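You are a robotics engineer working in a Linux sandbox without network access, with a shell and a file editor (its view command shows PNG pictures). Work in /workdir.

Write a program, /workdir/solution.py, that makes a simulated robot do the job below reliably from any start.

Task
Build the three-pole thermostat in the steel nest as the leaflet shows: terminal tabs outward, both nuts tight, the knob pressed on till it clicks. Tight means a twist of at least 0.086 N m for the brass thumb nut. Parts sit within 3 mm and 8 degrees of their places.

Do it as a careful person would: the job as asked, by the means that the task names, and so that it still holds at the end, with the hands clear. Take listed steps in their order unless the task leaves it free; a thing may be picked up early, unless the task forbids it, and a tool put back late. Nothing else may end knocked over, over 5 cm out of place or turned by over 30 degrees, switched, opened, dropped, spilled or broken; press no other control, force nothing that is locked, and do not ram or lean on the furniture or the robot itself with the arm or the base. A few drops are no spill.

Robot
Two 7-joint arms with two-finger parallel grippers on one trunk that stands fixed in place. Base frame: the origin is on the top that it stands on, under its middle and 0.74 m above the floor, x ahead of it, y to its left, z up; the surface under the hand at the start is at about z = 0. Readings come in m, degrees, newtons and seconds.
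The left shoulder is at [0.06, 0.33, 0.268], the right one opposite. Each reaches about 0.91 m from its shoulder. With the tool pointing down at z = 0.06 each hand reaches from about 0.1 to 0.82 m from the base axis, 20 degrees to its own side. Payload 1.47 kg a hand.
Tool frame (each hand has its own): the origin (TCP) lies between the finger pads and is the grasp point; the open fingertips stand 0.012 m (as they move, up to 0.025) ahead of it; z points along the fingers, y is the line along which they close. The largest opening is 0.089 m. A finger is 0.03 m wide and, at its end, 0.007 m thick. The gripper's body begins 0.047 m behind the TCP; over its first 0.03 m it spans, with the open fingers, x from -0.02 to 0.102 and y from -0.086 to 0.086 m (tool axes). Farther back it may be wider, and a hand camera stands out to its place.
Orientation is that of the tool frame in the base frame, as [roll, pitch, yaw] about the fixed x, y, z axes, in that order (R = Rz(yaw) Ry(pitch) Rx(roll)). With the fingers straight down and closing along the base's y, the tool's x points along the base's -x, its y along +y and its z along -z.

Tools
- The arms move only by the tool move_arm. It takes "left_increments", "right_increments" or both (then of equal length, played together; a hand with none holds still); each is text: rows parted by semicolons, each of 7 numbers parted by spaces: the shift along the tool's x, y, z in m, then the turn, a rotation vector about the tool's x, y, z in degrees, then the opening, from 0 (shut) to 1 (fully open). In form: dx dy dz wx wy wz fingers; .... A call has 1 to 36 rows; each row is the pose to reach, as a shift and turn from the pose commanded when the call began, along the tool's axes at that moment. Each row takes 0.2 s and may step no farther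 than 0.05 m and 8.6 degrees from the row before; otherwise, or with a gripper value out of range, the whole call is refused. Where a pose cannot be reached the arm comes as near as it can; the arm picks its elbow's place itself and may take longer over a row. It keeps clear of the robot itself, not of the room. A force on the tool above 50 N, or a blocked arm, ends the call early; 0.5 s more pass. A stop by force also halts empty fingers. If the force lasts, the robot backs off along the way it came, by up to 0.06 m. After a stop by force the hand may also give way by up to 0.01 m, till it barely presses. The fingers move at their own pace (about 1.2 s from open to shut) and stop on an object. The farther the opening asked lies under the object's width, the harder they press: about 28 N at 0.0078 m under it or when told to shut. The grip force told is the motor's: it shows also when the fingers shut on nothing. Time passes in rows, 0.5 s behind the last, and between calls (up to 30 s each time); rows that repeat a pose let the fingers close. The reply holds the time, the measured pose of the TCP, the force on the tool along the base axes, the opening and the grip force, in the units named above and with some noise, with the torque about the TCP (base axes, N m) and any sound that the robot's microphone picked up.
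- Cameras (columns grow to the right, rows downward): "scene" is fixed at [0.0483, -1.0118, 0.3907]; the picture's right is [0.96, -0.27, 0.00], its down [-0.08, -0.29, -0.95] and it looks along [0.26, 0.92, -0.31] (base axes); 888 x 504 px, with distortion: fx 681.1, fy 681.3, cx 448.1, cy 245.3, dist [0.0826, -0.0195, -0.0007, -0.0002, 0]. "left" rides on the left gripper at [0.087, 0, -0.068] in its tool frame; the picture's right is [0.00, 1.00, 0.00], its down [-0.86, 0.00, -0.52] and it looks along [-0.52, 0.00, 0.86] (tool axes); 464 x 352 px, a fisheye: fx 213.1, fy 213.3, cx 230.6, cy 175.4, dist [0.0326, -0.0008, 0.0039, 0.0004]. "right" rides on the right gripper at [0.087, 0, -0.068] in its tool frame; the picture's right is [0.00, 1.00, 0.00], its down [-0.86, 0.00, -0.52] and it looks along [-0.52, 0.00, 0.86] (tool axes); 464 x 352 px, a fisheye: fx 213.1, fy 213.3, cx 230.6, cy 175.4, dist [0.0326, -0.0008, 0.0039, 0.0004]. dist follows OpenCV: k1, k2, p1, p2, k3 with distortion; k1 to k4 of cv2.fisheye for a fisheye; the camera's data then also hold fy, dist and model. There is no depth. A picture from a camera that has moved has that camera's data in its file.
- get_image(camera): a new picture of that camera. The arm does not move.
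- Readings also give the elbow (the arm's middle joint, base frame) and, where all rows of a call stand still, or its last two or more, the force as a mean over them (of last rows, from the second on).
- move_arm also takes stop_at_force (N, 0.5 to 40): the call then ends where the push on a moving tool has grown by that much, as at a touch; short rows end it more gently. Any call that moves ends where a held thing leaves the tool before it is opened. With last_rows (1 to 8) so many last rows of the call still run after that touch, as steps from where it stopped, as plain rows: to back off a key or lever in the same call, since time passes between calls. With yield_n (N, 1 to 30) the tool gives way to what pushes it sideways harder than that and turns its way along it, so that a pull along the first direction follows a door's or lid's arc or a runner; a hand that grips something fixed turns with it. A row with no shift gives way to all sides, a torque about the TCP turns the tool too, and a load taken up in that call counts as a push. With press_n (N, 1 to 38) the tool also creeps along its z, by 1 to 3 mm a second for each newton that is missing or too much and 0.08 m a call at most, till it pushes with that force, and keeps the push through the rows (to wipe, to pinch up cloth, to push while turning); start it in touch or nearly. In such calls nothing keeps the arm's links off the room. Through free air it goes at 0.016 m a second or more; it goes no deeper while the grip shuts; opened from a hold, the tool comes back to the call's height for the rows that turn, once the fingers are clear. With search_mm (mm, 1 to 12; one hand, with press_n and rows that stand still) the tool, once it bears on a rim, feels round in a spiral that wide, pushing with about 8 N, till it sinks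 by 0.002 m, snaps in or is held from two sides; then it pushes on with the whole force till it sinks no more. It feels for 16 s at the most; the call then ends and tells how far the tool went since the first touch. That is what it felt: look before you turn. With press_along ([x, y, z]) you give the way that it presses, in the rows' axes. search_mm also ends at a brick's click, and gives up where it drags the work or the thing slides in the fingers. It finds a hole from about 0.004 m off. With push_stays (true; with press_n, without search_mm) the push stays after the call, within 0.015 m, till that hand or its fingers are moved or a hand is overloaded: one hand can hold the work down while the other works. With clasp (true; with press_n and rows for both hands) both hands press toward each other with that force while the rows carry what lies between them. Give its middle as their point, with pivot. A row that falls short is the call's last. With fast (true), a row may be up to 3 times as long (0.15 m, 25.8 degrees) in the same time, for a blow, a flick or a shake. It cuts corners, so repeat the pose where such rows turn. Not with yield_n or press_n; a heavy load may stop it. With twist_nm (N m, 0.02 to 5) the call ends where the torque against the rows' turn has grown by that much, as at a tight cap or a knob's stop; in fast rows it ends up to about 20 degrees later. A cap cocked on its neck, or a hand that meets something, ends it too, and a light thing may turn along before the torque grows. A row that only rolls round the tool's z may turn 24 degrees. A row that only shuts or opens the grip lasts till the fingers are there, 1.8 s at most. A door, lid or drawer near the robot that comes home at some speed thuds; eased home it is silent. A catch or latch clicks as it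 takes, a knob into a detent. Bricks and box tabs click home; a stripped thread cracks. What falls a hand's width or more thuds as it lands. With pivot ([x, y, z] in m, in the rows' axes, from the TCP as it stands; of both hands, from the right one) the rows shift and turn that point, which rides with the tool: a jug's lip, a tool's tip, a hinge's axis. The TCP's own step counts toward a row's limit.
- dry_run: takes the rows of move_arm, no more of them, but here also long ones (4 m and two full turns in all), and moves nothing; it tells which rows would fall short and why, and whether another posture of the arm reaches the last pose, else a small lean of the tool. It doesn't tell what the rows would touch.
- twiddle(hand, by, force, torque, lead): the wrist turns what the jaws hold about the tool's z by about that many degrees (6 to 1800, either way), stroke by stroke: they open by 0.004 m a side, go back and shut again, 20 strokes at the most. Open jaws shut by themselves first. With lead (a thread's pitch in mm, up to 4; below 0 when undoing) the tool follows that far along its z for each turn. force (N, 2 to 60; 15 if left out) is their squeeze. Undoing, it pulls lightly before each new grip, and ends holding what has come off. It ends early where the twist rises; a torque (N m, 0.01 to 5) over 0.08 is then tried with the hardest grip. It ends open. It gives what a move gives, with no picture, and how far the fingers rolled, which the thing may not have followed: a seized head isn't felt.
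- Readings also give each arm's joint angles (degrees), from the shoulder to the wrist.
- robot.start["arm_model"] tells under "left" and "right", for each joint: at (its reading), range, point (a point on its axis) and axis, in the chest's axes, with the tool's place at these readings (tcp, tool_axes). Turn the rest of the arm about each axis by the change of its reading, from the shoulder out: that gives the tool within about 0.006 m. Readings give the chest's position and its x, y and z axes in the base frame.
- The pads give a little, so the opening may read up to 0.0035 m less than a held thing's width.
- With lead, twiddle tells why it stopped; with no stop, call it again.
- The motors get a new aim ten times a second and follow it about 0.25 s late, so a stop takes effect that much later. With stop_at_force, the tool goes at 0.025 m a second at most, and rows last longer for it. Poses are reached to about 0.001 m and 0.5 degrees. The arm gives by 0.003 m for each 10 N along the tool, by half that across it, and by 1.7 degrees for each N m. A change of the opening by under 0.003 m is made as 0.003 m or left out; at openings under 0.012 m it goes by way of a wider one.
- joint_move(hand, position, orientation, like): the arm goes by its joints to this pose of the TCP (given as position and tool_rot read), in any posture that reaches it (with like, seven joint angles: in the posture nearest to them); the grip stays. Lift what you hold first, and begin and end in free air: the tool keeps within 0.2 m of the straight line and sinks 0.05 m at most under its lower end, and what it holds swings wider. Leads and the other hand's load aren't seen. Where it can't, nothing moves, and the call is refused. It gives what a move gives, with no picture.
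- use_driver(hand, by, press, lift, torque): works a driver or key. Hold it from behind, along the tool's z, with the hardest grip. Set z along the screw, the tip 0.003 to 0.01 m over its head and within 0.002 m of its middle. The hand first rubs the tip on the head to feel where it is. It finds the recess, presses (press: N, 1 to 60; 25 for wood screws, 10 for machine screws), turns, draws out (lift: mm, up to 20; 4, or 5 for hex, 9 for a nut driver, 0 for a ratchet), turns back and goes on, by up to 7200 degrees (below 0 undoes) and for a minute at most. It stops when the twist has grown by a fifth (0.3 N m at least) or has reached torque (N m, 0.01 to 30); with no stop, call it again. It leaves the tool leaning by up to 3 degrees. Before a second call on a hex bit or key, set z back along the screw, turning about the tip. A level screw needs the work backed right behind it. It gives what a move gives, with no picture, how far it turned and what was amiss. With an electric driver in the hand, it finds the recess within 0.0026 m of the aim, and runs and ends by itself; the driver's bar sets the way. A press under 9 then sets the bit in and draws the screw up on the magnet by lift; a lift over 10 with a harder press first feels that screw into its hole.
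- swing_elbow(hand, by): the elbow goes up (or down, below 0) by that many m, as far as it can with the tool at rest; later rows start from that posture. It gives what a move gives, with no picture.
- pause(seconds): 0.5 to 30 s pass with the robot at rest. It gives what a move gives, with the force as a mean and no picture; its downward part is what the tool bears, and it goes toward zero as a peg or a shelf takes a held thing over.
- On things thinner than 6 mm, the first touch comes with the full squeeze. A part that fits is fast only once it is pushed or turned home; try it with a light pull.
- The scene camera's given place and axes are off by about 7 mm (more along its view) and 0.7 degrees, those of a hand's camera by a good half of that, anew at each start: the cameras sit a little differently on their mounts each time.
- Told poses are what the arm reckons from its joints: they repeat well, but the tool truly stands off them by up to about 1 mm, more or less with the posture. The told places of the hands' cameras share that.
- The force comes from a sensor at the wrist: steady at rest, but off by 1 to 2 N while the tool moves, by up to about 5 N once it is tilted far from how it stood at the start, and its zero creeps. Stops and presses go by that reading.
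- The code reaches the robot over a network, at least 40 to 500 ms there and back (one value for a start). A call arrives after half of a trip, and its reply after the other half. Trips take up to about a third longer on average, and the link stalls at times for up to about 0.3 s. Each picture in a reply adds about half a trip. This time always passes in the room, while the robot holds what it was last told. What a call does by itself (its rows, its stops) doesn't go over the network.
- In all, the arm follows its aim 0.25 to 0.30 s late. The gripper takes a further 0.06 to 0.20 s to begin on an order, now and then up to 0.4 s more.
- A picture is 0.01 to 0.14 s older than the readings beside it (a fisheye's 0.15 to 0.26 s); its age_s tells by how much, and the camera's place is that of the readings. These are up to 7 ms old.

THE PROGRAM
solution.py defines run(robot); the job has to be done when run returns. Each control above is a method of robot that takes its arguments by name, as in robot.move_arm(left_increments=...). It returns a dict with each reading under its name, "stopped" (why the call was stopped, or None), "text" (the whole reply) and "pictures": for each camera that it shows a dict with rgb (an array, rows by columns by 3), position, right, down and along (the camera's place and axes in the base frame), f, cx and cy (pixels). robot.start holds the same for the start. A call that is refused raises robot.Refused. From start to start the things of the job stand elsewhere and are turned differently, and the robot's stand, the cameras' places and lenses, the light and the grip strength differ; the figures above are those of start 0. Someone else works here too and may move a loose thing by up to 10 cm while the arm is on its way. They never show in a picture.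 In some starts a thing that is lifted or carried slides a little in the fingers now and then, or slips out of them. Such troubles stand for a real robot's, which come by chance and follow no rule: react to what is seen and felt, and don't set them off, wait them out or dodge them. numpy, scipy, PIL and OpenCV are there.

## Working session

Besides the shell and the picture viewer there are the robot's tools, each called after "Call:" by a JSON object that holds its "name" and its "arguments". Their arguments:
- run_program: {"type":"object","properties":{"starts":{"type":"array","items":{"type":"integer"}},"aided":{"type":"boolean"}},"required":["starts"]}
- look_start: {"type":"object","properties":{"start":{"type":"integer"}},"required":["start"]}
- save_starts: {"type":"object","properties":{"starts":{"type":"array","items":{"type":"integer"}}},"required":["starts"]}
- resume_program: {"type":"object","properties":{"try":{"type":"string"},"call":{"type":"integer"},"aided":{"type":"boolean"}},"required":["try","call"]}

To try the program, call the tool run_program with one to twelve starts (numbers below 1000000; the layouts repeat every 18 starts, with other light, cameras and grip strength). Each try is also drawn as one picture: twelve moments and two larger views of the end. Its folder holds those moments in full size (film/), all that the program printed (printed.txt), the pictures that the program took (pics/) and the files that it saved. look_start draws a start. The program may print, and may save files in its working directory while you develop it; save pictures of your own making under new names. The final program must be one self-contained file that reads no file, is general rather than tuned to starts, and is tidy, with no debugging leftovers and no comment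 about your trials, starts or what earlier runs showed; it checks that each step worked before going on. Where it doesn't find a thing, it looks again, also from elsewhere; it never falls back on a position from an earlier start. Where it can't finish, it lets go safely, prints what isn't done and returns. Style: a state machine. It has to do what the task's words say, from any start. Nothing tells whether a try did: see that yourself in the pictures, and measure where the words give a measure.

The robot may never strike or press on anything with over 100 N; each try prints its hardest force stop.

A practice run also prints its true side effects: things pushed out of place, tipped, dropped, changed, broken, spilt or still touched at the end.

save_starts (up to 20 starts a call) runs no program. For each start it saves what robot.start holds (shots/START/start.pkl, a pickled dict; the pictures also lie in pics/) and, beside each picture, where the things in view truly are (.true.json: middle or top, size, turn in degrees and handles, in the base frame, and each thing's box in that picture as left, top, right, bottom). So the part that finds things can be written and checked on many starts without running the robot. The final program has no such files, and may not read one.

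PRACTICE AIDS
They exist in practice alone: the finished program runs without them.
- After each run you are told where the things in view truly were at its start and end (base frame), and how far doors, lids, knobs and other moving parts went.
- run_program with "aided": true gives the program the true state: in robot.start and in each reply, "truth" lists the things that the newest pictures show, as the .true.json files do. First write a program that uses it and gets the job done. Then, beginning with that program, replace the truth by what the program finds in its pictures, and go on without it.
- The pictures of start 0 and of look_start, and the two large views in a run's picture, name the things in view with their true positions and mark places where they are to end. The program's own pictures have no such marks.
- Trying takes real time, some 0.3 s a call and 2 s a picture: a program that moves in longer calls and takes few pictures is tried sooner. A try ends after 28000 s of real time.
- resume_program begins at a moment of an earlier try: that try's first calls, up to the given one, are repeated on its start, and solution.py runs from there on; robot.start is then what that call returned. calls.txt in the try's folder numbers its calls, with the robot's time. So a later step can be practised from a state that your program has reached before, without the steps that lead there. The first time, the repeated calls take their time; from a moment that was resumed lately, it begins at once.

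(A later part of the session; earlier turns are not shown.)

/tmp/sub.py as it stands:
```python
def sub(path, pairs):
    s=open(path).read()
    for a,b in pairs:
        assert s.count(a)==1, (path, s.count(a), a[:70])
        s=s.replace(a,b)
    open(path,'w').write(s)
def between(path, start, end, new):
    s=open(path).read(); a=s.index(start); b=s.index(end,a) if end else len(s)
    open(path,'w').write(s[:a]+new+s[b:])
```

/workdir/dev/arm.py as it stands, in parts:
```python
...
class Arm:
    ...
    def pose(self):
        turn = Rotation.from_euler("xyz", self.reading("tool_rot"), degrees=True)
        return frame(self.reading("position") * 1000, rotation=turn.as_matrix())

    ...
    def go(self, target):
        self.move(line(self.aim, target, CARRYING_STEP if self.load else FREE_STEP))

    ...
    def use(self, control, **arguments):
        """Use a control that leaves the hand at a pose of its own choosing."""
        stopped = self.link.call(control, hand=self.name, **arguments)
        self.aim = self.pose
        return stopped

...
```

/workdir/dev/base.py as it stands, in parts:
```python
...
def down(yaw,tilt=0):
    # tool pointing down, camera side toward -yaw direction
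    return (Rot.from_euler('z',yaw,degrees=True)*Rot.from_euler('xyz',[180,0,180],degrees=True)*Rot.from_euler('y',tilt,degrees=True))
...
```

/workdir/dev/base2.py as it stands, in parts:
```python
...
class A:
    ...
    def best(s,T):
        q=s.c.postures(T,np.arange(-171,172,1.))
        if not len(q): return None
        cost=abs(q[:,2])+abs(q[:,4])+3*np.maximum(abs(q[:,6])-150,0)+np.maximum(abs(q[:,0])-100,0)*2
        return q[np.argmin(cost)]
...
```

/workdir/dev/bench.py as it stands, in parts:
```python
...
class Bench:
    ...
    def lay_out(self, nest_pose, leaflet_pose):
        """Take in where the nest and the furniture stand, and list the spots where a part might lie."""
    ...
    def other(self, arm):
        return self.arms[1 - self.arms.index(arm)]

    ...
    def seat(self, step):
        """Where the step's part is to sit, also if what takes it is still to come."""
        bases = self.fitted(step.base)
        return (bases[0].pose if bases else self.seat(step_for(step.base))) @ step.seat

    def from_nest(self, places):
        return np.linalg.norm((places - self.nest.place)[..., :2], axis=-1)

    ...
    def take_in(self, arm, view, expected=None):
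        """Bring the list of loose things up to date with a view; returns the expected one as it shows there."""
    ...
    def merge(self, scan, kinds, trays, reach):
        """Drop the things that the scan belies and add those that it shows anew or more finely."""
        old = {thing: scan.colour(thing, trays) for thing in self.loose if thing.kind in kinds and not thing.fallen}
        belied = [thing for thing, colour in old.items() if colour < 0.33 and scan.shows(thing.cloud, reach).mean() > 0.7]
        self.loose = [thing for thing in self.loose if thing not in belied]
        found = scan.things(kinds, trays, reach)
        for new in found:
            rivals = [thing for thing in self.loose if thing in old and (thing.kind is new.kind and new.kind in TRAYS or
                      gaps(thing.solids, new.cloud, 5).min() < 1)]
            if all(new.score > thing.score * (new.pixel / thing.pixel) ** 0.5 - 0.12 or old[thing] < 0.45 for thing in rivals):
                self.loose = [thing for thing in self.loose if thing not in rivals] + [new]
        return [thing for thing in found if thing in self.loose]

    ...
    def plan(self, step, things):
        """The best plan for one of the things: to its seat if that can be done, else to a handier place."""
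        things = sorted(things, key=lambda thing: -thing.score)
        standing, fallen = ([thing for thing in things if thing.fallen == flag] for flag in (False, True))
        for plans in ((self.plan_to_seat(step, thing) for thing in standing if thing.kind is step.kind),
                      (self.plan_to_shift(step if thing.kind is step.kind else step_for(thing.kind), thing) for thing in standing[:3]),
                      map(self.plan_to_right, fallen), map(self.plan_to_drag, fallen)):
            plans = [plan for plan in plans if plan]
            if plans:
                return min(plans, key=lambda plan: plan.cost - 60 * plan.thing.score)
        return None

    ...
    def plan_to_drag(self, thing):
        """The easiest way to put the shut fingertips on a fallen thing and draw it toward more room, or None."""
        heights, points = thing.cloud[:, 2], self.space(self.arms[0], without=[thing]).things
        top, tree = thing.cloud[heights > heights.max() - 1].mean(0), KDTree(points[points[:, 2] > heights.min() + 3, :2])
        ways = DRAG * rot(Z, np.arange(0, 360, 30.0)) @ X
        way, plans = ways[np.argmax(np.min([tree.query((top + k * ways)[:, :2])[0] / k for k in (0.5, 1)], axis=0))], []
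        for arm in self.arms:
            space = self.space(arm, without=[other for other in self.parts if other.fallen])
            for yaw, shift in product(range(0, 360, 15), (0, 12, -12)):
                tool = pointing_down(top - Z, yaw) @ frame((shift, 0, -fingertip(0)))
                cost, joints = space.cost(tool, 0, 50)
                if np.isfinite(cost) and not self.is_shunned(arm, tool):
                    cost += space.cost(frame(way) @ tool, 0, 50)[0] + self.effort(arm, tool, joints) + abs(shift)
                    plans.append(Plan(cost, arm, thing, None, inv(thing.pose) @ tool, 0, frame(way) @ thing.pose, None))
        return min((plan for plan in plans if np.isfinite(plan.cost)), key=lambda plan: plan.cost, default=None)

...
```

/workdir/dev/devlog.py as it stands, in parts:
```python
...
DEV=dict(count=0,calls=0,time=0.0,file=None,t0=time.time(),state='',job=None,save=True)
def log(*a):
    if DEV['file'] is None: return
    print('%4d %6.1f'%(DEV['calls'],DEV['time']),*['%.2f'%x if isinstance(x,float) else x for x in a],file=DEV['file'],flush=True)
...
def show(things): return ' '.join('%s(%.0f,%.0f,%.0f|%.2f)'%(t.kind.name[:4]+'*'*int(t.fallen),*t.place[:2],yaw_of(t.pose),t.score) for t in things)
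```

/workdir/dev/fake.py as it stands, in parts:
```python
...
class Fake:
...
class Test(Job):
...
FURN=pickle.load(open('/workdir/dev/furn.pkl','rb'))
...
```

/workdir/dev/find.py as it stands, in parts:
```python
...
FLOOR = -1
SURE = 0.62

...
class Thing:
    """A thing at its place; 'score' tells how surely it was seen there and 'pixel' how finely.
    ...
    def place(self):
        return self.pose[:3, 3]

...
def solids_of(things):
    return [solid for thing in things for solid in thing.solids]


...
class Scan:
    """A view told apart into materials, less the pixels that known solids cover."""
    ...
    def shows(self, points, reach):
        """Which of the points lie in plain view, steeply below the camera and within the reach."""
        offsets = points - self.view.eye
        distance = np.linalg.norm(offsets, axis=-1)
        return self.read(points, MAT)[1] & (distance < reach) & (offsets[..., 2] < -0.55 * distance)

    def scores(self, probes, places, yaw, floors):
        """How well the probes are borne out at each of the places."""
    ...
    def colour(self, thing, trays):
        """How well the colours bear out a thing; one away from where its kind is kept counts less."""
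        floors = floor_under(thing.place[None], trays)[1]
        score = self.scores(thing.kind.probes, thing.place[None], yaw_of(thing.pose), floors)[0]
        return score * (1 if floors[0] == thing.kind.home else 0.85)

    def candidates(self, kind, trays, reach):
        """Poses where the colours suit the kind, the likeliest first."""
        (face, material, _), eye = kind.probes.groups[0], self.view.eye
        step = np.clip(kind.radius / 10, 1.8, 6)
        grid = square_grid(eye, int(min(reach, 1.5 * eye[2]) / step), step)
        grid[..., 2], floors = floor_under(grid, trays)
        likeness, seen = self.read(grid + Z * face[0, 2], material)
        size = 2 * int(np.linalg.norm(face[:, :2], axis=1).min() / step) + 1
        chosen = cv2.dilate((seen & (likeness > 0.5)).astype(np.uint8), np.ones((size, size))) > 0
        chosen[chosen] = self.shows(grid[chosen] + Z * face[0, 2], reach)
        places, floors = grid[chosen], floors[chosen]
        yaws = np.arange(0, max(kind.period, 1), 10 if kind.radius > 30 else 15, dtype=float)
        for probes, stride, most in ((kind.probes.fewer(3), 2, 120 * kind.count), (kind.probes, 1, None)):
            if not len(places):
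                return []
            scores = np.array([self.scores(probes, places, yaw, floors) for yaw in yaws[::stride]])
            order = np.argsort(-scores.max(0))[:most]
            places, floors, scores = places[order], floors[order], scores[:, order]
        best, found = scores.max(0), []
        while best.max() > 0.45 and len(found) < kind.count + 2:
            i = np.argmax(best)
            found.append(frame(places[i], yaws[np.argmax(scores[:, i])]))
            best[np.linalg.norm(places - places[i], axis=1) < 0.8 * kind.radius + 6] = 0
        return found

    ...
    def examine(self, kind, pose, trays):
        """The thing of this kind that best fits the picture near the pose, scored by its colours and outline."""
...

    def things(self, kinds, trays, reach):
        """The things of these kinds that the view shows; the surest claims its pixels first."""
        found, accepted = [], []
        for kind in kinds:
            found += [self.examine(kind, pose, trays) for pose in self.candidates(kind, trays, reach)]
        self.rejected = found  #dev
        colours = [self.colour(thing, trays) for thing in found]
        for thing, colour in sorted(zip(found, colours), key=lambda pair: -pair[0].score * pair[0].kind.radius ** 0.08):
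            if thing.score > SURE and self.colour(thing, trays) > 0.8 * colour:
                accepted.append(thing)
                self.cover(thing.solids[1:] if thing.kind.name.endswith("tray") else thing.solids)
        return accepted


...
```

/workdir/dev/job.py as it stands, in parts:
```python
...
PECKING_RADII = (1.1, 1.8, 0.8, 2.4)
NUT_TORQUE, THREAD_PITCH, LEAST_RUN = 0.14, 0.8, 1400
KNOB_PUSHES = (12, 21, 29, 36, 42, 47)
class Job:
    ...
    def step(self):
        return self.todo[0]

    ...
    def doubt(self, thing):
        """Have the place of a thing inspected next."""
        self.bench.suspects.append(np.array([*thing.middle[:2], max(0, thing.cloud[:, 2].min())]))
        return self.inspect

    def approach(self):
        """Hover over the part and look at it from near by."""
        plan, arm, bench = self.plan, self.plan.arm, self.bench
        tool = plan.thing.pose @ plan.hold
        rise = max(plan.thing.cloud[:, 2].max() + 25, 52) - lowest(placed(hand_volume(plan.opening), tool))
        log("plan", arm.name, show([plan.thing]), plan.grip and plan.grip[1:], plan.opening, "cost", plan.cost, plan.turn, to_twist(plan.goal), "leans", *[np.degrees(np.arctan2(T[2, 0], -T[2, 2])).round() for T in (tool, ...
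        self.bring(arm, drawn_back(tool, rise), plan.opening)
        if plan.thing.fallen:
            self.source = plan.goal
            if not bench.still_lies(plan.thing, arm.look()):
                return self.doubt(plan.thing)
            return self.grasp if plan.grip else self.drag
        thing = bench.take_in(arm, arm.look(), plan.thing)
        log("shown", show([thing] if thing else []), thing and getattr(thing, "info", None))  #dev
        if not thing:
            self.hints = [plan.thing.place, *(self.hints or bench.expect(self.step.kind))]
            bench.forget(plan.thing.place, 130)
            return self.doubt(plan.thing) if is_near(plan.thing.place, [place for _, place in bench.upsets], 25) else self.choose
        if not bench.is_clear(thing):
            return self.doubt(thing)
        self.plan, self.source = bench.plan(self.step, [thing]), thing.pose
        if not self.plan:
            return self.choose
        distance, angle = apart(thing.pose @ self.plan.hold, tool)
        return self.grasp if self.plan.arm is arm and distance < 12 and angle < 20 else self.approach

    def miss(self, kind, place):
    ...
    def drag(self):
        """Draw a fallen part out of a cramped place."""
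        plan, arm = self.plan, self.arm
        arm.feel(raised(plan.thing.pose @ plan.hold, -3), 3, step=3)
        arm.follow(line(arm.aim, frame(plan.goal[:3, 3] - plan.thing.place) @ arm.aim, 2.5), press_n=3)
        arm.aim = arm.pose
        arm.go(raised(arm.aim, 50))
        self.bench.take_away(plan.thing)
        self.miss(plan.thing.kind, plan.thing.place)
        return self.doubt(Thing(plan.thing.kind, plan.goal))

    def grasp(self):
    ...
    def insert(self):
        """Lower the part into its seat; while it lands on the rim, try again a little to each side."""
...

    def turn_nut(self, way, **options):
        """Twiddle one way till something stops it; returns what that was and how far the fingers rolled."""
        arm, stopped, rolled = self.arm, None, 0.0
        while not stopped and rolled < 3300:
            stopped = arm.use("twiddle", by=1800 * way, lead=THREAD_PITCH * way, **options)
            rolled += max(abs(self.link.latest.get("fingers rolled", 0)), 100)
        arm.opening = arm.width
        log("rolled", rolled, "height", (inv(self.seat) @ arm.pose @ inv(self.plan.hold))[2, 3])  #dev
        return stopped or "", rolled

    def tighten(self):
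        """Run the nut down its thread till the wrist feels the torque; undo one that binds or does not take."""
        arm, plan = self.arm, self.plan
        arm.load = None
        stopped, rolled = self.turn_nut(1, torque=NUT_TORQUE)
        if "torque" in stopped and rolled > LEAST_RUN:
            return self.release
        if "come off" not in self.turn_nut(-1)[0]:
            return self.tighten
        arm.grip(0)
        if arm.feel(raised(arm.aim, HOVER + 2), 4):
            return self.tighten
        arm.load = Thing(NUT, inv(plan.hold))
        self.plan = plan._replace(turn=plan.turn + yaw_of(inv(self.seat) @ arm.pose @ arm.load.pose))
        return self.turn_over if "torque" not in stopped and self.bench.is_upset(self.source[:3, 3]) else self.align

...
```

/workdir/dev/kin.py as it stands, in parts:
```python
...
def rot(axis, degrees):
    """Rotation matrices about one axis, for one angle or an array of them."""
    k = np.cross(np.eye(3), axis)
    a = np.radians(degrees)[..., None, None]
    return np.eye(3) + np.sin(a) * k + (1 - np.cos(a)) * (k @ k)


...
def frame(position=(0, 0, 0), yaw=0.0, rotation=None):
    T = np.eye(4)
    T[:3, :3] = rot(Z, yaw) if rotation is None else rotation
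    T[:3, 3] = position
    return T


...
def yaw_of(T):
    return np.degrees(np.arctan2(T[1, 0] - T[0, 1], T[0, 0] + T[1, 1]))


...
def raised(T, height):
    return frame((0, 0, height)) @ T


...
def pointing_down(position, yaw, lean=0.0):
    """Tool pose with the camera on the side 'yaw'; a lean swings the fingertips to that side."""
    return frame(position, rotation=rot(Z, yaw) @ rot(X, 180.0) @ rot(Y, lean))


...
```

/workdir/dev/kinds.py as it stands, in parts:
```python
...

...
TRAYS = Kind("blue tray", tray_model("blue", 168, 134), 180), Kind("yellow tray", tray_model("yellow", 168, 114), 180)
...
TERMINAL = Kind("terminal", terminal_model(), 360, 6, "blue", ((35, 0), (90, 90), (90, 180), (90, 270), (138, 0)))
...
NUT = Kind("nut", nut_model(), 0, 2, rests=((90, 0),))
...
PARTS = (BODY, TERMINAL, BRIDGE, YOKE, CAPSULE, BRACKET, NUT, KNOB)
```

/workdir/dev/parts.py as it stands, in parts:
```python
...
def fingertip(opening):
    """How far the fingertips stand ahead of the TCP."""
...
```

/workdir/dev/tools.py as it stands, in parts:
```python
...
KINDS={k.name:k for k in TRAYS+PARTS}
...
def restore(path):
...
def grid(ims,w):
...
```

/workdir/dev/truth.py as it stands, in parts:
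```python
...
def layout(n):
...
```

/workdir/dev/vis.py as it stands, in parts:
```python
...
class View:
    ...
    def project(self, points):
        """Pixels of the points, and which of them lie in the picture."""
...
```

```bash
cd /workdir/runs; grep -n "blue(\|yell(" 028_start110/log.txt | grep -o "^[0-9]*: *[0-9]* \|nut([^)]*)" | tr '\n' ' ' | cut -c1-900; echo; ls 028_start110/*.pkl | head -12 | xargs -n1 basename | tr '\n' ' '; cd ../dev; cat > /tmp/v4.py <<'E'
import sys; sys.path.insert(0,'/workdir/dev')
from tools import *
ims=[]
for n in ('001_calibrate','005_calibrate','054_search'):
    v=restore(f'/workdir/runs/028_start110/{n}.pkl')
    nest=v.assembly
    scan=Scan(v,solids_of(v.assembly)); th=scan.things([NUT],[t for t in v.loose if t.kind in TRAYS],500)
    print(n,[(t.place.round().tolist(),round(t.score,2),t.info) for t in scan.rejected])
    c=v.project(np.array([[420,-107,10.]]))[0][0]; z=3.2
    im=cv2.warpAffine(v.rgb,np.array([[1/z,0,c[0]-160/z],[0,1/z,c[1]-160/z]]),(320,320),flags=cv2.INTER_CUBIC|cv2.WARP_INVERSE_MAP)
    ims.append(np.ascontiguousarray(im.clip(0,255).astype(np.uint8)[::-1,::-1,::-1]))
cv2.imwrite('/tmp/b.png',grid(ims,len(ims)))
E
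OMP_NUM_THREADS=1 python /tmp/v4.py
```

```text
31:  28  nut(339,-179,0|0.85) 67:  53  nut(339,-179,0|0.85) 99:  76  nut(339,-179,0|0.85) 132: 100  nut(339,-179,0|0.85) 165: 124  nut(339,-179,0|0.85) 198: 148  nut(339,-179,0|0.85) 230: 173  nut(339,-179,0|0.85) 263: 197  nut(339,-179,0|0.85) 293: 220  nut(339,-179,0|0.85) 329: 246  nut(339,-179,0|0.85) 359: 269  nut(339,-179,0|0.85) 390: 288  nut(336,-179,-0|0.93) 424: 310  nut(336,-180,0|0.91) 456: 331  nut(336,-180,0|0.91) 492: 356  499: 359  nut(436,-107,0|0.87) 506: 361  nut(436,-107,0|0.87) 514: 363  nut(437,-107,-0|0.84) 521: 365  nut(436,-107,-0|0.78) 529: 367  nut(436,-107,-0|0.78) 537: 369  nut(437,-107,-0|0.81) 546: 373  nut(437,-107,-0|0.81) 556: 378  nut(436,-109,0|0.86) 565: 382  nut(436,-109,0|0.86) 576: 389  nut(436,-109,0|0.86) 585: 393  nut(436,-109,0|0.86) 595: 398  nut(436,-109,0|0.86) 604: 402  nut(436,-109,0|0.86) 613: 405  nut(436,-109,0|0.86) 621: 408  nut(436,-

001_calibrate.pkl 002_calibrate.pkl 003_calibrate.pkl 004_calibrate.pkl 005_calibrate.pkl 006_calibrate.pkl 007_calibrate.pkl 008_calibrate.pkl 009_approach.pkl 010_align.pkl 011_align.pkl 012_check.pkl 001_calibrate [([338.0, -178.0, -0.0], np.float64(0.86), (np.float64(0.94), np.float64(0.74), 20)), ([438.0, -107.0, -0.0], np.float64(0.86), (np.float64(0.85), np.float64(0.88), 22)), ([273.0, -159.0, -0.0], np.float64(0.59), (np.float64(0.68), np.float64(0.44), 12)), ([271.0, -121.0, -0.0], np.float64(0.6), (np.float64(0.71), np.float64(0.43), 12))]
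005_calibrate [([341.0, -179.0, -0.0], np.float64(0.9), (np.float64(0.91), np.float64(0.88), 22)), ([281.0, 16.0, 4.0], np.float64(0.64), (np.float64(0.71), np.float64(0.54), 13)), ([230.0, 56.0, 4.0], np.float64(0.73), (np.float64(0.7), np.float64(0.79), 15)), ([239.0, -34.0, 4.0], np.float64(0.55), (np.float64(0.67), np.float64(0.38), 8))]
054_search [([436.0, -107.0, -0.0], np.float64(0.87), (np.float64(0.88), np.float64(0.85), 23)), ([439.0, 160.0, 4.0], np.float64(0.64), (np.float64(0.63), np.float64(0.67), 2)), ([556.0, 75.0, 4.0], np.float64(0.56), (np.float64(0.41), np.float64(1.0), 3)), ([551.0, 103.0, 4.0], np.float64(0.0), (np.float64(0.43), np.float64(0.0), 0))]
```

View /tmp/b.png

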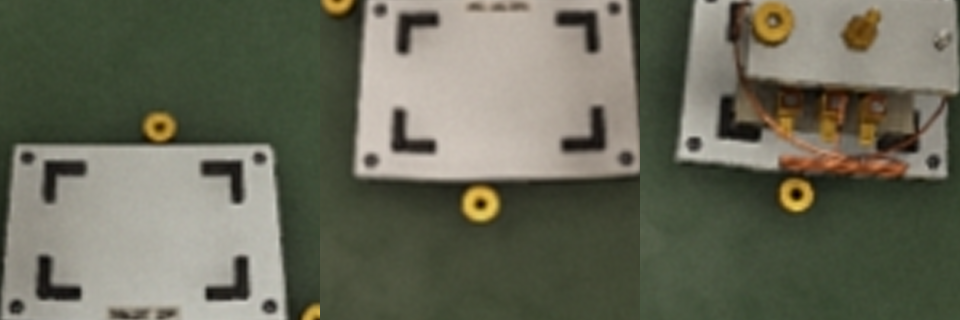

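```bash
cd /workdir/dev; cat > /tmp/e3.py <<'E'
from sub import *
between('job.py','    def turn_nut(self','    def tighten(self):','''    def turn_nut(self, way, **options):
        """Twiddle one way till something stops it; returns what that was and how far the fingers rolled.
        Each run begins at a level where the fingers clear the bracket and still reach a nut that is right down."""
        arm, grip, stopped, rolled = self.arm, self.step.grip, None, 0.0
        level = self.bench.seat(self.step)[2, 3] + NUT_LEVEL + fingertip(grip.width)
        while not stopped and rolled < LONGEST_RUN:
            arm.grip(grip.width + self.step.release)
            arm.aim = arm.pose
            arm.go(raised(arm.aim, level - arm.aim[2, 3]))
            log("level", arm.pose[2, 3] - level)  #dev
            stopped = arm.use("twiddle", by=1800 * way, lead=THREAD_PITCH * way, **options)
            rolled += max(abs(self.link.latest.get("fingers rolled", 0)), 100)
        arm.opening = arm.width
        log("rolled", rolled)  #dev
        return stopped or "", rolled

''')
sub('job.py',[('NUT_TORQUE, THREAD_PITCH, LEAST_RUN = 0.14, 0.8, 1400','NUT_TORQUE, NUT_LEVEL, THREAD_PITCH, LEAST_RUN, LONGEST_RUN = 0.14, 5.5, 0.8, 1950, 3300'),
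('''        return self.grasp if self.plan.arm is arm and distance < 12 and angle < 20 else self.approach
''','''        if self.plan.arm is not arm or distance > 12 or angle > 20:
            return self.approach
        return self.grasp if self.plan.grip else self.drag
'''),
('"""Draw a fallen part out of a cramped place."""','"""Draw a part out of a place that is too cramped to grip it there."""'),
('''        return self.doubt(Thing(plan.thing.kind, plan.goal))
''','''        return self.doubt(Thing(plan.thing.kind, plan.goal))
''')])
sub('bench.py',[('map(self.plan_to_drag, fallen)):','map(self.plan_to_drag, things[:3])):'),
('put the shut fingertips on a fallen thing','put the shut fingertips on the thing'),
('without=[other for other in self.parts if other.fallen])','without=[thing] + [other for other in self.parts if other.fallen])'),
('(0, 12, -12)):\n                tool = pointing_down(top','(0, 12, -12, 17, -17)):\n                tool = pointing_down(top'),
('found = scan.things(kinds, trays, reach)','found = scan.things(kinds, trays, reach, belied)')])
sub('find.py',[('''    def things(self, kinds, trays, reach):
        """The things of these kinds that the view shows; the surest claims its pixels first."""
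        found, accepted = [], []
''','''    def things(self, kinds, trays, reach, guesses=()):
        """The things of these kinds that the view shows; the surest claims its pixels first."""
        found, accepted = [self.examine(thing.kind, thing.pose, trays) for thing in guesses], []
'''),
('''        best, found = scores.max(0), []
        while best.max() > 0.45 and len(found) < kind.count + 2:''','''        best, found = scores.max(0) * np.where(floors == kind.home, 1, AWAY_FROM_HOME), []
        while best.max() > 0.45 and len(found) < kind.count + 3:'''),
('thing.kind.home else 0.85)','thing.kind.home else AWAY_FROM_HOME)'),
('SURE = 0.62','SURE, AWAY_FROM_HOME = 0.62, 0.85')])
E
PYTHONPATH=/tmp python /tmp/e3.py; grep -B4 -A6 "NOT SEATED" ../runs/028_start100/log.txt ../runs/028_start110/log.txt | grep "seated\|touch\|register" | cut -d- -f2- | cut -c1-170
cat > /tmp/v5.py <<'E'
import sys; sys.path.insert(0,'/workdir/dev')
from fake import *
def bench_of(path,n):
    v=restore(path); r=Fake(n%18); j=Test(r); b=j.bench; DEV['job']=j
    b.lay_out(*FURN[n%18]); b.assembly=v.assembly; b.loose=v.loose; b.seen_from[:]=100
    return v,b
if __name__=='__main__':
  for path,n,kind in (('028_start110/055_search',110,NUT),('027_start0/058_search',0,TERMINAL)):
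    v,b=bench_of(f'/workdir/runs/{path}.pkl',n)
    for th in [t for t in b.parts if t.kind is kind]:
        t=time.time(); p=b.plan_to_drag(th); print(show([th]),p and (p.arm.name,round(p.cost),(p.goal[:3,3]-th.place).round(),(th.pose@p.hold)[:3,3].round(),round(yaw_of(th.pose@p.hold@frame(rotation=rot(X,180.))))),'%.1fs'%(time.time()-t))
  v=restore('/workdir/runs/028_start110/005_calibrate.pkl'); scan=Scan(v,solids_of(v.assembly)); scan.things([NUT],[t for t in v.loose if t.kind in TRAYS],500); print(show(scan.rejected)); print(show(v.loose))
E
OMP_NUM_THREADS=1 python /tmp/v5.py
```

```text
 288  574.1 register [-1.06 -0.63 -0.16  0.14 -0.27  0.05] 0.90 435 base [-0.04 -0.1   0.02  0.   -0.   -0.19] 0.80 147
 288  574.1 seated [-0.16 -0.33  3.5   0.13 -0.37  0.71] 0.57 23
 291  578.1 register [-1.34 -0.6   0.01  0.03 -0.14 -0.04] 0.91 468 base [-0.08 -0.15 -0.   -0.    0.    0.08] 0.75 79
 291  578.1 seated [-0.15  0.27  2.52 -0.99 -0.36  1.96] 0.71 22
 243  455.7 register [-1.46 -1.18 -0.17 -0.17 -0.14  0.03] 0.92 489 base [ 0.14 -0.06 -0.03 -0.    0.   -0.05] 0.87 186
 243  455.7 seated [ 0.   -0.16  1.69  0.31 -0.03  0.21] 0.44 34
 246  459.6 register [-2.26 -1.26 -0.06 -0.13  0.07 -0.06] 0.89 480 base [-0.16 -0.14  0.01 -0.    0.    0.23] 0.82 111
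 246  459.6 seated [-0.22 -0.17  0.27  0.48 -0.5   0.15] 0.91 31
nut(436,-107,0|0.87) ('right', 62, array([28.,  0.,  0.]), array([ 453., -107.,   33.]), 0) 2.5s
term*(245,-35,-103|0.78) ('left', 45, array([-14.,  24.,   0.]), array([231., -22.,  36.]), 165) 2.5s
term*(243,-52,-70|0.91) ('left', 43, array([-24.,  14.,   0.]), array([228., -41.,  37.]), 165) 2.5s
nut(341,-179,0|0.90) nut(190,-124,0|0.58) nut(277,-159,0|0.60) nut(440,-107,0|0.88) nut(271,-123,-0|0.49)
blue(251,12,95|0.86) yell(496,92,103|0.79) brac(487,-315,140|0.97) brid(501,47,103|0.99) brid(491,90,101|0.95) yoke(285,-297,37|0.90) term(276,57,-91|0.98) term(229,54,-82|0.97) term(280,14,-78|0.97) brid(481,132,108|0.91) term(284,-31,-81|0.94) term(234,9,-82|0.93) term(237,-35,-79|0.93) caps(225,-144,-88|0.79) knob(345,-414,0|0.84) nut(335,-180,0|0.88)
```

```bash
cd /workdir/dev; cat > tdet.py <<'E'
from fake import *
from multiprocessing import Pool
def work(path):
    n=int(path.split('start')[1].split('/')[0]); v=restore(path); r=Fake(n%18); j=Test(r); b=j.bench; DEV['job']=j
    b.lay_out(*FURN[n%18]); b.assembly=v.assembly; b.furniture=v.furniture; b.in_the_way=lambda a,w: v.other
    t=time.time(); b.take_in(j.arms[0],v); t=time.time()-t
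    true=[(k,P[:3,3]) for k,P in layout(n) if KINDS[k] in PARTS]; scan=Scan(v,v.other+v.furniture)
    miss=[(k[:4],p[:2].round().tolist()) for k,p in true if b.from_nest(p)<220 and scan.shows(p[None]+8*Z,450)[0] and not any(x.kind.name==k and np.linalg.norm((x.place-p)[:2])<14 for x in b.parts)]
    ph=[x for x in b.parts if not any(x.kind.name==k and np.linalg.norm((x.place-p)[:2])<14 for k,p in true)]
    return '%s %.1fs'%(path.split('/')[3][4:]+path.split('/')[4][2],t),miss,show(ph)
if __name__=='__main__':
    paths=sorted(glob.glob('/workdir/runs/02[48]_start*/00[15]_calibrate.pkl'))
    with Pool(2) as p:
        R=list(p.imap(work,paths))
    for o in R:
        if o[1] or o[2]: print(*o)
    print(len(R),R[0][0])
E
OMP_NUM_THREADS=1 python tdet.py | cut -c1-200
```

```text
start115 2.1s [('term', [154.0, 66.0]), ('term', [160.0, 22.0])] 
start135 2.2s [('term', [234.0, 180.0]), ('term', [271.0, 152.0])] 
start141 2.3s [('brid', [398.0, 131.0])] nut(354,-275,-0|0.98) term(200,-208,129|0.67)
start145 2.3s [] term(221,-195,-153|0.67)
start155 2.2s [] nut(382,-249,0|0.71)
start171 2.3s [('term', [198.0, 61.0])] term(380,-251,-55|0.67)
start175 2.1s [('term', [187.0, 18.0])] nut(423,-252,-0|0.68)
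start185 2.0s [] brac(228,-236,141|0.66) knob(139,-350,-0|0.64)
start215 2.4s [] term(244,-147,44|0.70)
start221 2.2s [] body(488,156,147|0.63) nut(366,-343,-0|0.69)
start225 2.3s [] nut(367,-340,-0|0.69)
start231 2.3s [] nut(588,-111,0|0.72)
start281 2.3s [] knob(520,183,0|0.66)
start285 2.1s [] term(302,-181,-132|0.65)
start301 2.5s [] term(399,-130,151|0.74)
start305 2.4s [('term', [148.0, 42.0])] 
start341 2.3s [] body(382,334,75|0.72) term(398,-435,-21|0.74)
start345 2.2s [] brac(238,-330,118|0.98) term(402,-447,34|0.80)
start1005 2.2s [] nut(377,-114,-0|0.64)
start1011 1.9s [('term', [154.0, 66.0]), ('term', [160.0, 22.0]), ('yoke', [162.0, -66.0])] 
start1015 1.9s [] body(273,296,82|0.97)
start1021 2.2s [('term', [148.0, 42.0])] nut(509,-142,0|0.62)
start1025 2.4s [] brid(324,235,-166|0.86)
start1031 2.0s [] nut(242,-146,0|0.71)
start1035 2.1s [('term', [234.0, 180.0])] 
start1045 2.3s [] nut(203,-150,-0|0.66)
start1051 2.2s [] term(383,-293,92|0.64)
start1061 2.0s [] body(391,326,73|0.75)
start1071 2.2s [] brid(430,-302,166|0.70) term(355,-262,99|0.68)
start1075 2.3s [] knob(187,-248,0|0.67) nut(403,-241,0|0.66)
start1085 2.3s [] body(226,195,146|0.63)
start1091 2.4s [] body(405,312,53|0.72)
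start1095 2.4s [] body(405,296,52|0.73)
start1111 2.4s [] term(260,-159,89|0.70)
48 start111 2.3s
```

```bash
cd /workdir/dev; ls -la; wc -l *.py; ls /workdir; ls /workdir/old
```

```text
total 324
drwxr-xr-x 4 agent agent  4096 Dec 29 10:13 .
drwxr-xr-x 8 agent agent  4096 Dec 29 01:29 ..
-rw-r--r-- 1 agent agent  8366 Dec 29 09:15 arm.py
-rw-r--r-- 1 agent agent  1589 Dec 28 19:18 base.py
-rw-r--r-- 1 agent agent  2310 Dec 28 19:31 base2.py
-rw-r--r-- 1 agent agent 26409 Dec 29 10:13 bench.py
-rw-r--r-- 1 agent agent   849 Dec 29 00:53 build.py
-rw-r--r-- 1 agent agent  4859 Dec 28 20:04 cal0.pkl
-rw-r--r-- 1 agent agent  1193 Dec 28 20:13 dbg.py
-rw-r--r-- 1 agent agent  3207 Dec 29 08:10 devlog.py
-rw-r--r-- 1 agent agent  1455 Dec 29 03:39 dropdata.py
-rw-r--r-- 1 agent agent  7503 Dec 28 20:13 exp1.py
-rw-r--r-- 1 agent agent  1113 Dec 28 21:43 exp2.py
-rw-r--r-- 1 agent agent  1407 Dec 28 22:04 exp3.py
-rw-r--r-- 1 agent agent  2472 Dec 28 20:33 exph.py
-rw-r--r-- 1 agent agent  1695 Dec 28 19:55 f1.py
-rw-r--r-- 1 agent agent  2022 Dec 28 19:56 f2.py
-rw-r--r-- 1 agent agent  2914 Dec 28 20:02 f3.py
-rw-r--r-- 1 agent agent  3751 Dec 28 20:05 f4.py
-rw-r--r-- 1 agent agent   992 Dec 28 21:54 f5.py
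-rw-r--r-- 1 agent agent  3590 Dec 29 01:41 fake.py
-rw-r--r-- 1 agent agent 16825 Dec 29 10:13 find.py
-rw-r--r-- 1 agent agent  4701 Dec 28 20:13 fitgeo.py
-rw-r--r-- 1 agent agent  5954 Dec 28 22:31 furn.pkl
-rw-r--r-- 1 agent agent  2013 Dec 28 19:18 geo.py
-rw-r--r-- 1 agent agent 22142 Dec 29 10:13 job.py
-rw-r--r-- 1 agent agent  5270 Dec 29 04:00 kin.py
-rw-r--r-- 1 agent agent   794 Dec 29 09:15 kinds.py
-rwxr-xr-x 1 agent agent   281 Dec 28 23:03 lg.sh
-rwxr-xr-x 1 agent agent   563 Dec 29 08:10 lr.sh
-rwxr-xr-x 1 agent agent   467 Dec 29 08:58 ls.sh
-rw-r--r-- 1 agent agent   706 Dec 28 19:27 mont.py
-rw-r--r-- 1 agent agent  2604 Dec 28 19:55 nest.pkl
-rw-r--r-- 1 agent agent  3038 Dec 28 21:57 nests.pkl
drwxr-xr-x 2 agent agent  4096 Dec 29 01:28 old
drwxr-xr-x 2 agent agent  4096 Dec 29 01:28 old2
-rw-r--r-- 1 agent agent  5376 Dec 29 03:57 parts.py
-rw-r--r-- 1 agent agent  7646 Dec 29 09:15 space.py
-rw-r--r-- 1 agent agent  6469 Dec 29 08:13 steps.py
-rw-r--r-- 1 agent agent  1640 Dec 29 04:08 tany.py
-rw-r--r-- 1 agent agent  1084 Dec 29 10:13 tdet.py
-rw-r--r-- 1 agent agent  2453 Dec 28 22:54 tools.py
-rw-r--r-- 1 agent agent  1315 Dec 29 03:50 tpatch.py
-rw-r--r-- 1 agent agent   588 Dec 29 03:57 tpinch.py
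-rw-r--r-- 1 agent agent  2658 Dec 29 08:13 tright.py
-rw-r--r-- 1 agent agent   731 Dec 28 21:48 truth.py
-rw-r--r-- 1 agent agent  2572 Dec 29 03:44 tstray.py
-rw-r--r-- 1 agent agent 15210 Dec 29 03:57 vis.py
-rw-r--r-- 1 agent agent  3475 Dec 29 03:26 xdrop.py
-rw-r--r-- 1 agent agent  2021 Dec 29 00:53 xnut.py
-rw-r--r-- 1 agent agent  2227 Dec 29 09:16 xrec.py
-rw-r--r-- 1 agent agent  1591 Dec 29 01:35 xself.py
-rw-r--r-- 1 agent agent   247 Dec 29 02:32 xshort.py
   188 arm.py
    27 base.py
    40 base2.py
   434 bench.py
    19 build.py
    19 dbg.py
    38 devlog.py
    28 dropdata.py
   120 exp1.py
    24 exp2.py
    23 exp3.py
    48 exph.py
    31 f1.py
    38 f2.py
    49 f3.py
    43 f4.py
    15 f5.py
    52 fake.py
   309 find.py
    81 fitgeo.py
    38 geo.py
   452 job.py
   140 kin.py
    14 kinds.py
    15 mont.py
   125 parts.py
   133 space.py
   107 steps.py
    25 tany.py
    17 tdet.py
    46 tools.py
    20 tpatch.py
     8 tpinch.py
    37 tright.py
    15 truth.py
    40 tstray.py
   307 vis.py
    56 xdrop.py
    39 xnut.py
    42 xrec.py
    29 xself.py
     6 xshort.py
  3337 total
dev
old
pics
runs
shots
solution.py
start0
sol018.py
v017
v021
v024
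v027
```

```bash
cd /workdir/dev; cat build.py; cat ls.sh; cat /tmp/stat.py; cat /tmp/sub.py
```

```text
"""python build.py [final | resume PATH]"""
import sys,re
mode=sys.argv[1] if len(sys.argv)>1 else 'dev'
mods='kin devlog vis parts find kinds arm space steps bench job'.split()
if mode=='final': mods.remove('devlog')
if mode=='exp': mods.append(sys.argv[2])
imports=[];body=[]
for m in mods:
    keep=[]
    for l in open(f'/workdir/dev/{m}.py').read().split('\n'):
        if re.match(r'from \w+ import \*',l) or mode=='final' and l.endswith('#dev'): continue
        if re.match(r'(import |from \S+ import )',l):
            if l not in imports: imports.append(l)
            continue
        keep.append(l)
    body.append('\n'.join(keep).strip('\n'))
head=''
if mode!='final': body.insert(0,'RESUME = %r'%(sys.argv[2] if mode=='resume' else None))
open('/workdir/solution.py','w').write(head+'\n'.join(imports)+'\n\n'+'\n\n\n'.join(body)+'\n')
#!/bin/bash
# ls.sh RUN_startN FROM TO : stray log
awk -v a=${2:-0} -v b=${3:-9999} '$1>=a && $1<=b' /workdir/runs/$1/log.txt | grep "studied\|TROUBLE\|tilted\|DROP\|plan.*\*\|plan.*None\|give_up\|leant\| rolled \| lies \[\|suspects \[\[\|NOT SEATED\|width.*off${X:+\|$X}" | grep -v "width 1[04].[0-9]0 \|width 9.[89]\|width 13.9\|~ twiddle" | sed 's/array//; s/  */ /g; s/^ \([0-9]*\) [0-9.]* /\1 /; s/stopped in row.*left the tool.*/LEFT TOOL/' | cut -c1-${W:-165}
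import re,glob,collections,sys,numpy as np
rows=collections.defaultdict(list); lifts=[]; F=[]
for f in sorted(glob.glob('/workdir/runs/%s_start*/log.txt'%sys.argv[1])):
    cur=None; notes=[]; cnt=collections.Counter()
    for l in open(f):
        m=re.search(r'== (\w+) (.*)',l)
        if m:
            state,step=m.group(1),m.group(2).strip(); cnt[state]+=1
            if state=='insert': cur=[]; rows[re.sub(r' \d','',step) if not step.startswith('terminal') else ('term_mid' if step[-1] in '56' else 'term')].append(cur)
        m=re.search(r'touch \[.*?\] lift (\S+): (\S+) (\S+) (\S+) off .* F \[(.*)\]',l)
        if m: cur.append(float(m.group(3))); lifts.append(float(m.group(1))); F.append([float(x) for x in m.group(5).split()])
        if 'TROUBLE' in l: notes.append('%s %s@%s: %s'%(step,state,l.split()[0],l.split('TROUBLE')[1].strip()[:60]))
        if 'NOT SEATED' in l: notes.append(step+' NOT SEATED')
        m=re.search(r'rolled (\d+)',l)
        if m and '~' not in l and not 2050<int(m.group(1))<2450: notes.append('rolled '+m.group(1))
        m=re.search(r'true load off \[(.*?)\]',l)
        if m and state=='align' and abs(float(m.group(1).split()[2]))>1.6: notes.append('slide %s %s'%(step[:4],m.group(1).split()[2]))
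    print(f.split('/')[3][4:],{k:cnt[k] for k in('search','approach','align','set_down','inspect') if cnt[k]},notes)
for k,v in rows.items():
    n=collections.Counter(len(r) for r in v); last=[r[-1] for r in v if r]
    print('%-12s'%k,dict(sorted(n.items())),'last',np.percentile(last,[0,50,100]).round(1),'first',np.percentile([r[0] for r in v if r],[0,50,100]).round(1), [r for r in v if len(r)>4][:4])
print('lift',np.percentile([x for x in lifts if x>1.2],[0,5,50,95,100]).round(1),'Fz',np.percentile(np.array(F)[:,2],[0,5,50,95,100]).round(1))
def sub(path, pairs):
    s=open(path).read()
    for a,b in pairs:
        assert s.count(a)==1, (path, s.count(a), a[:70])
        s=s.replace(a,b)
    open(path,'w').write(s)
def between(path, start, end, new):
    s=open(path).read(); a=s.index(start); b=s.index(end,a) if end else len(s)
    open(path,'w').write(s[:a]+new+s[b:])
```

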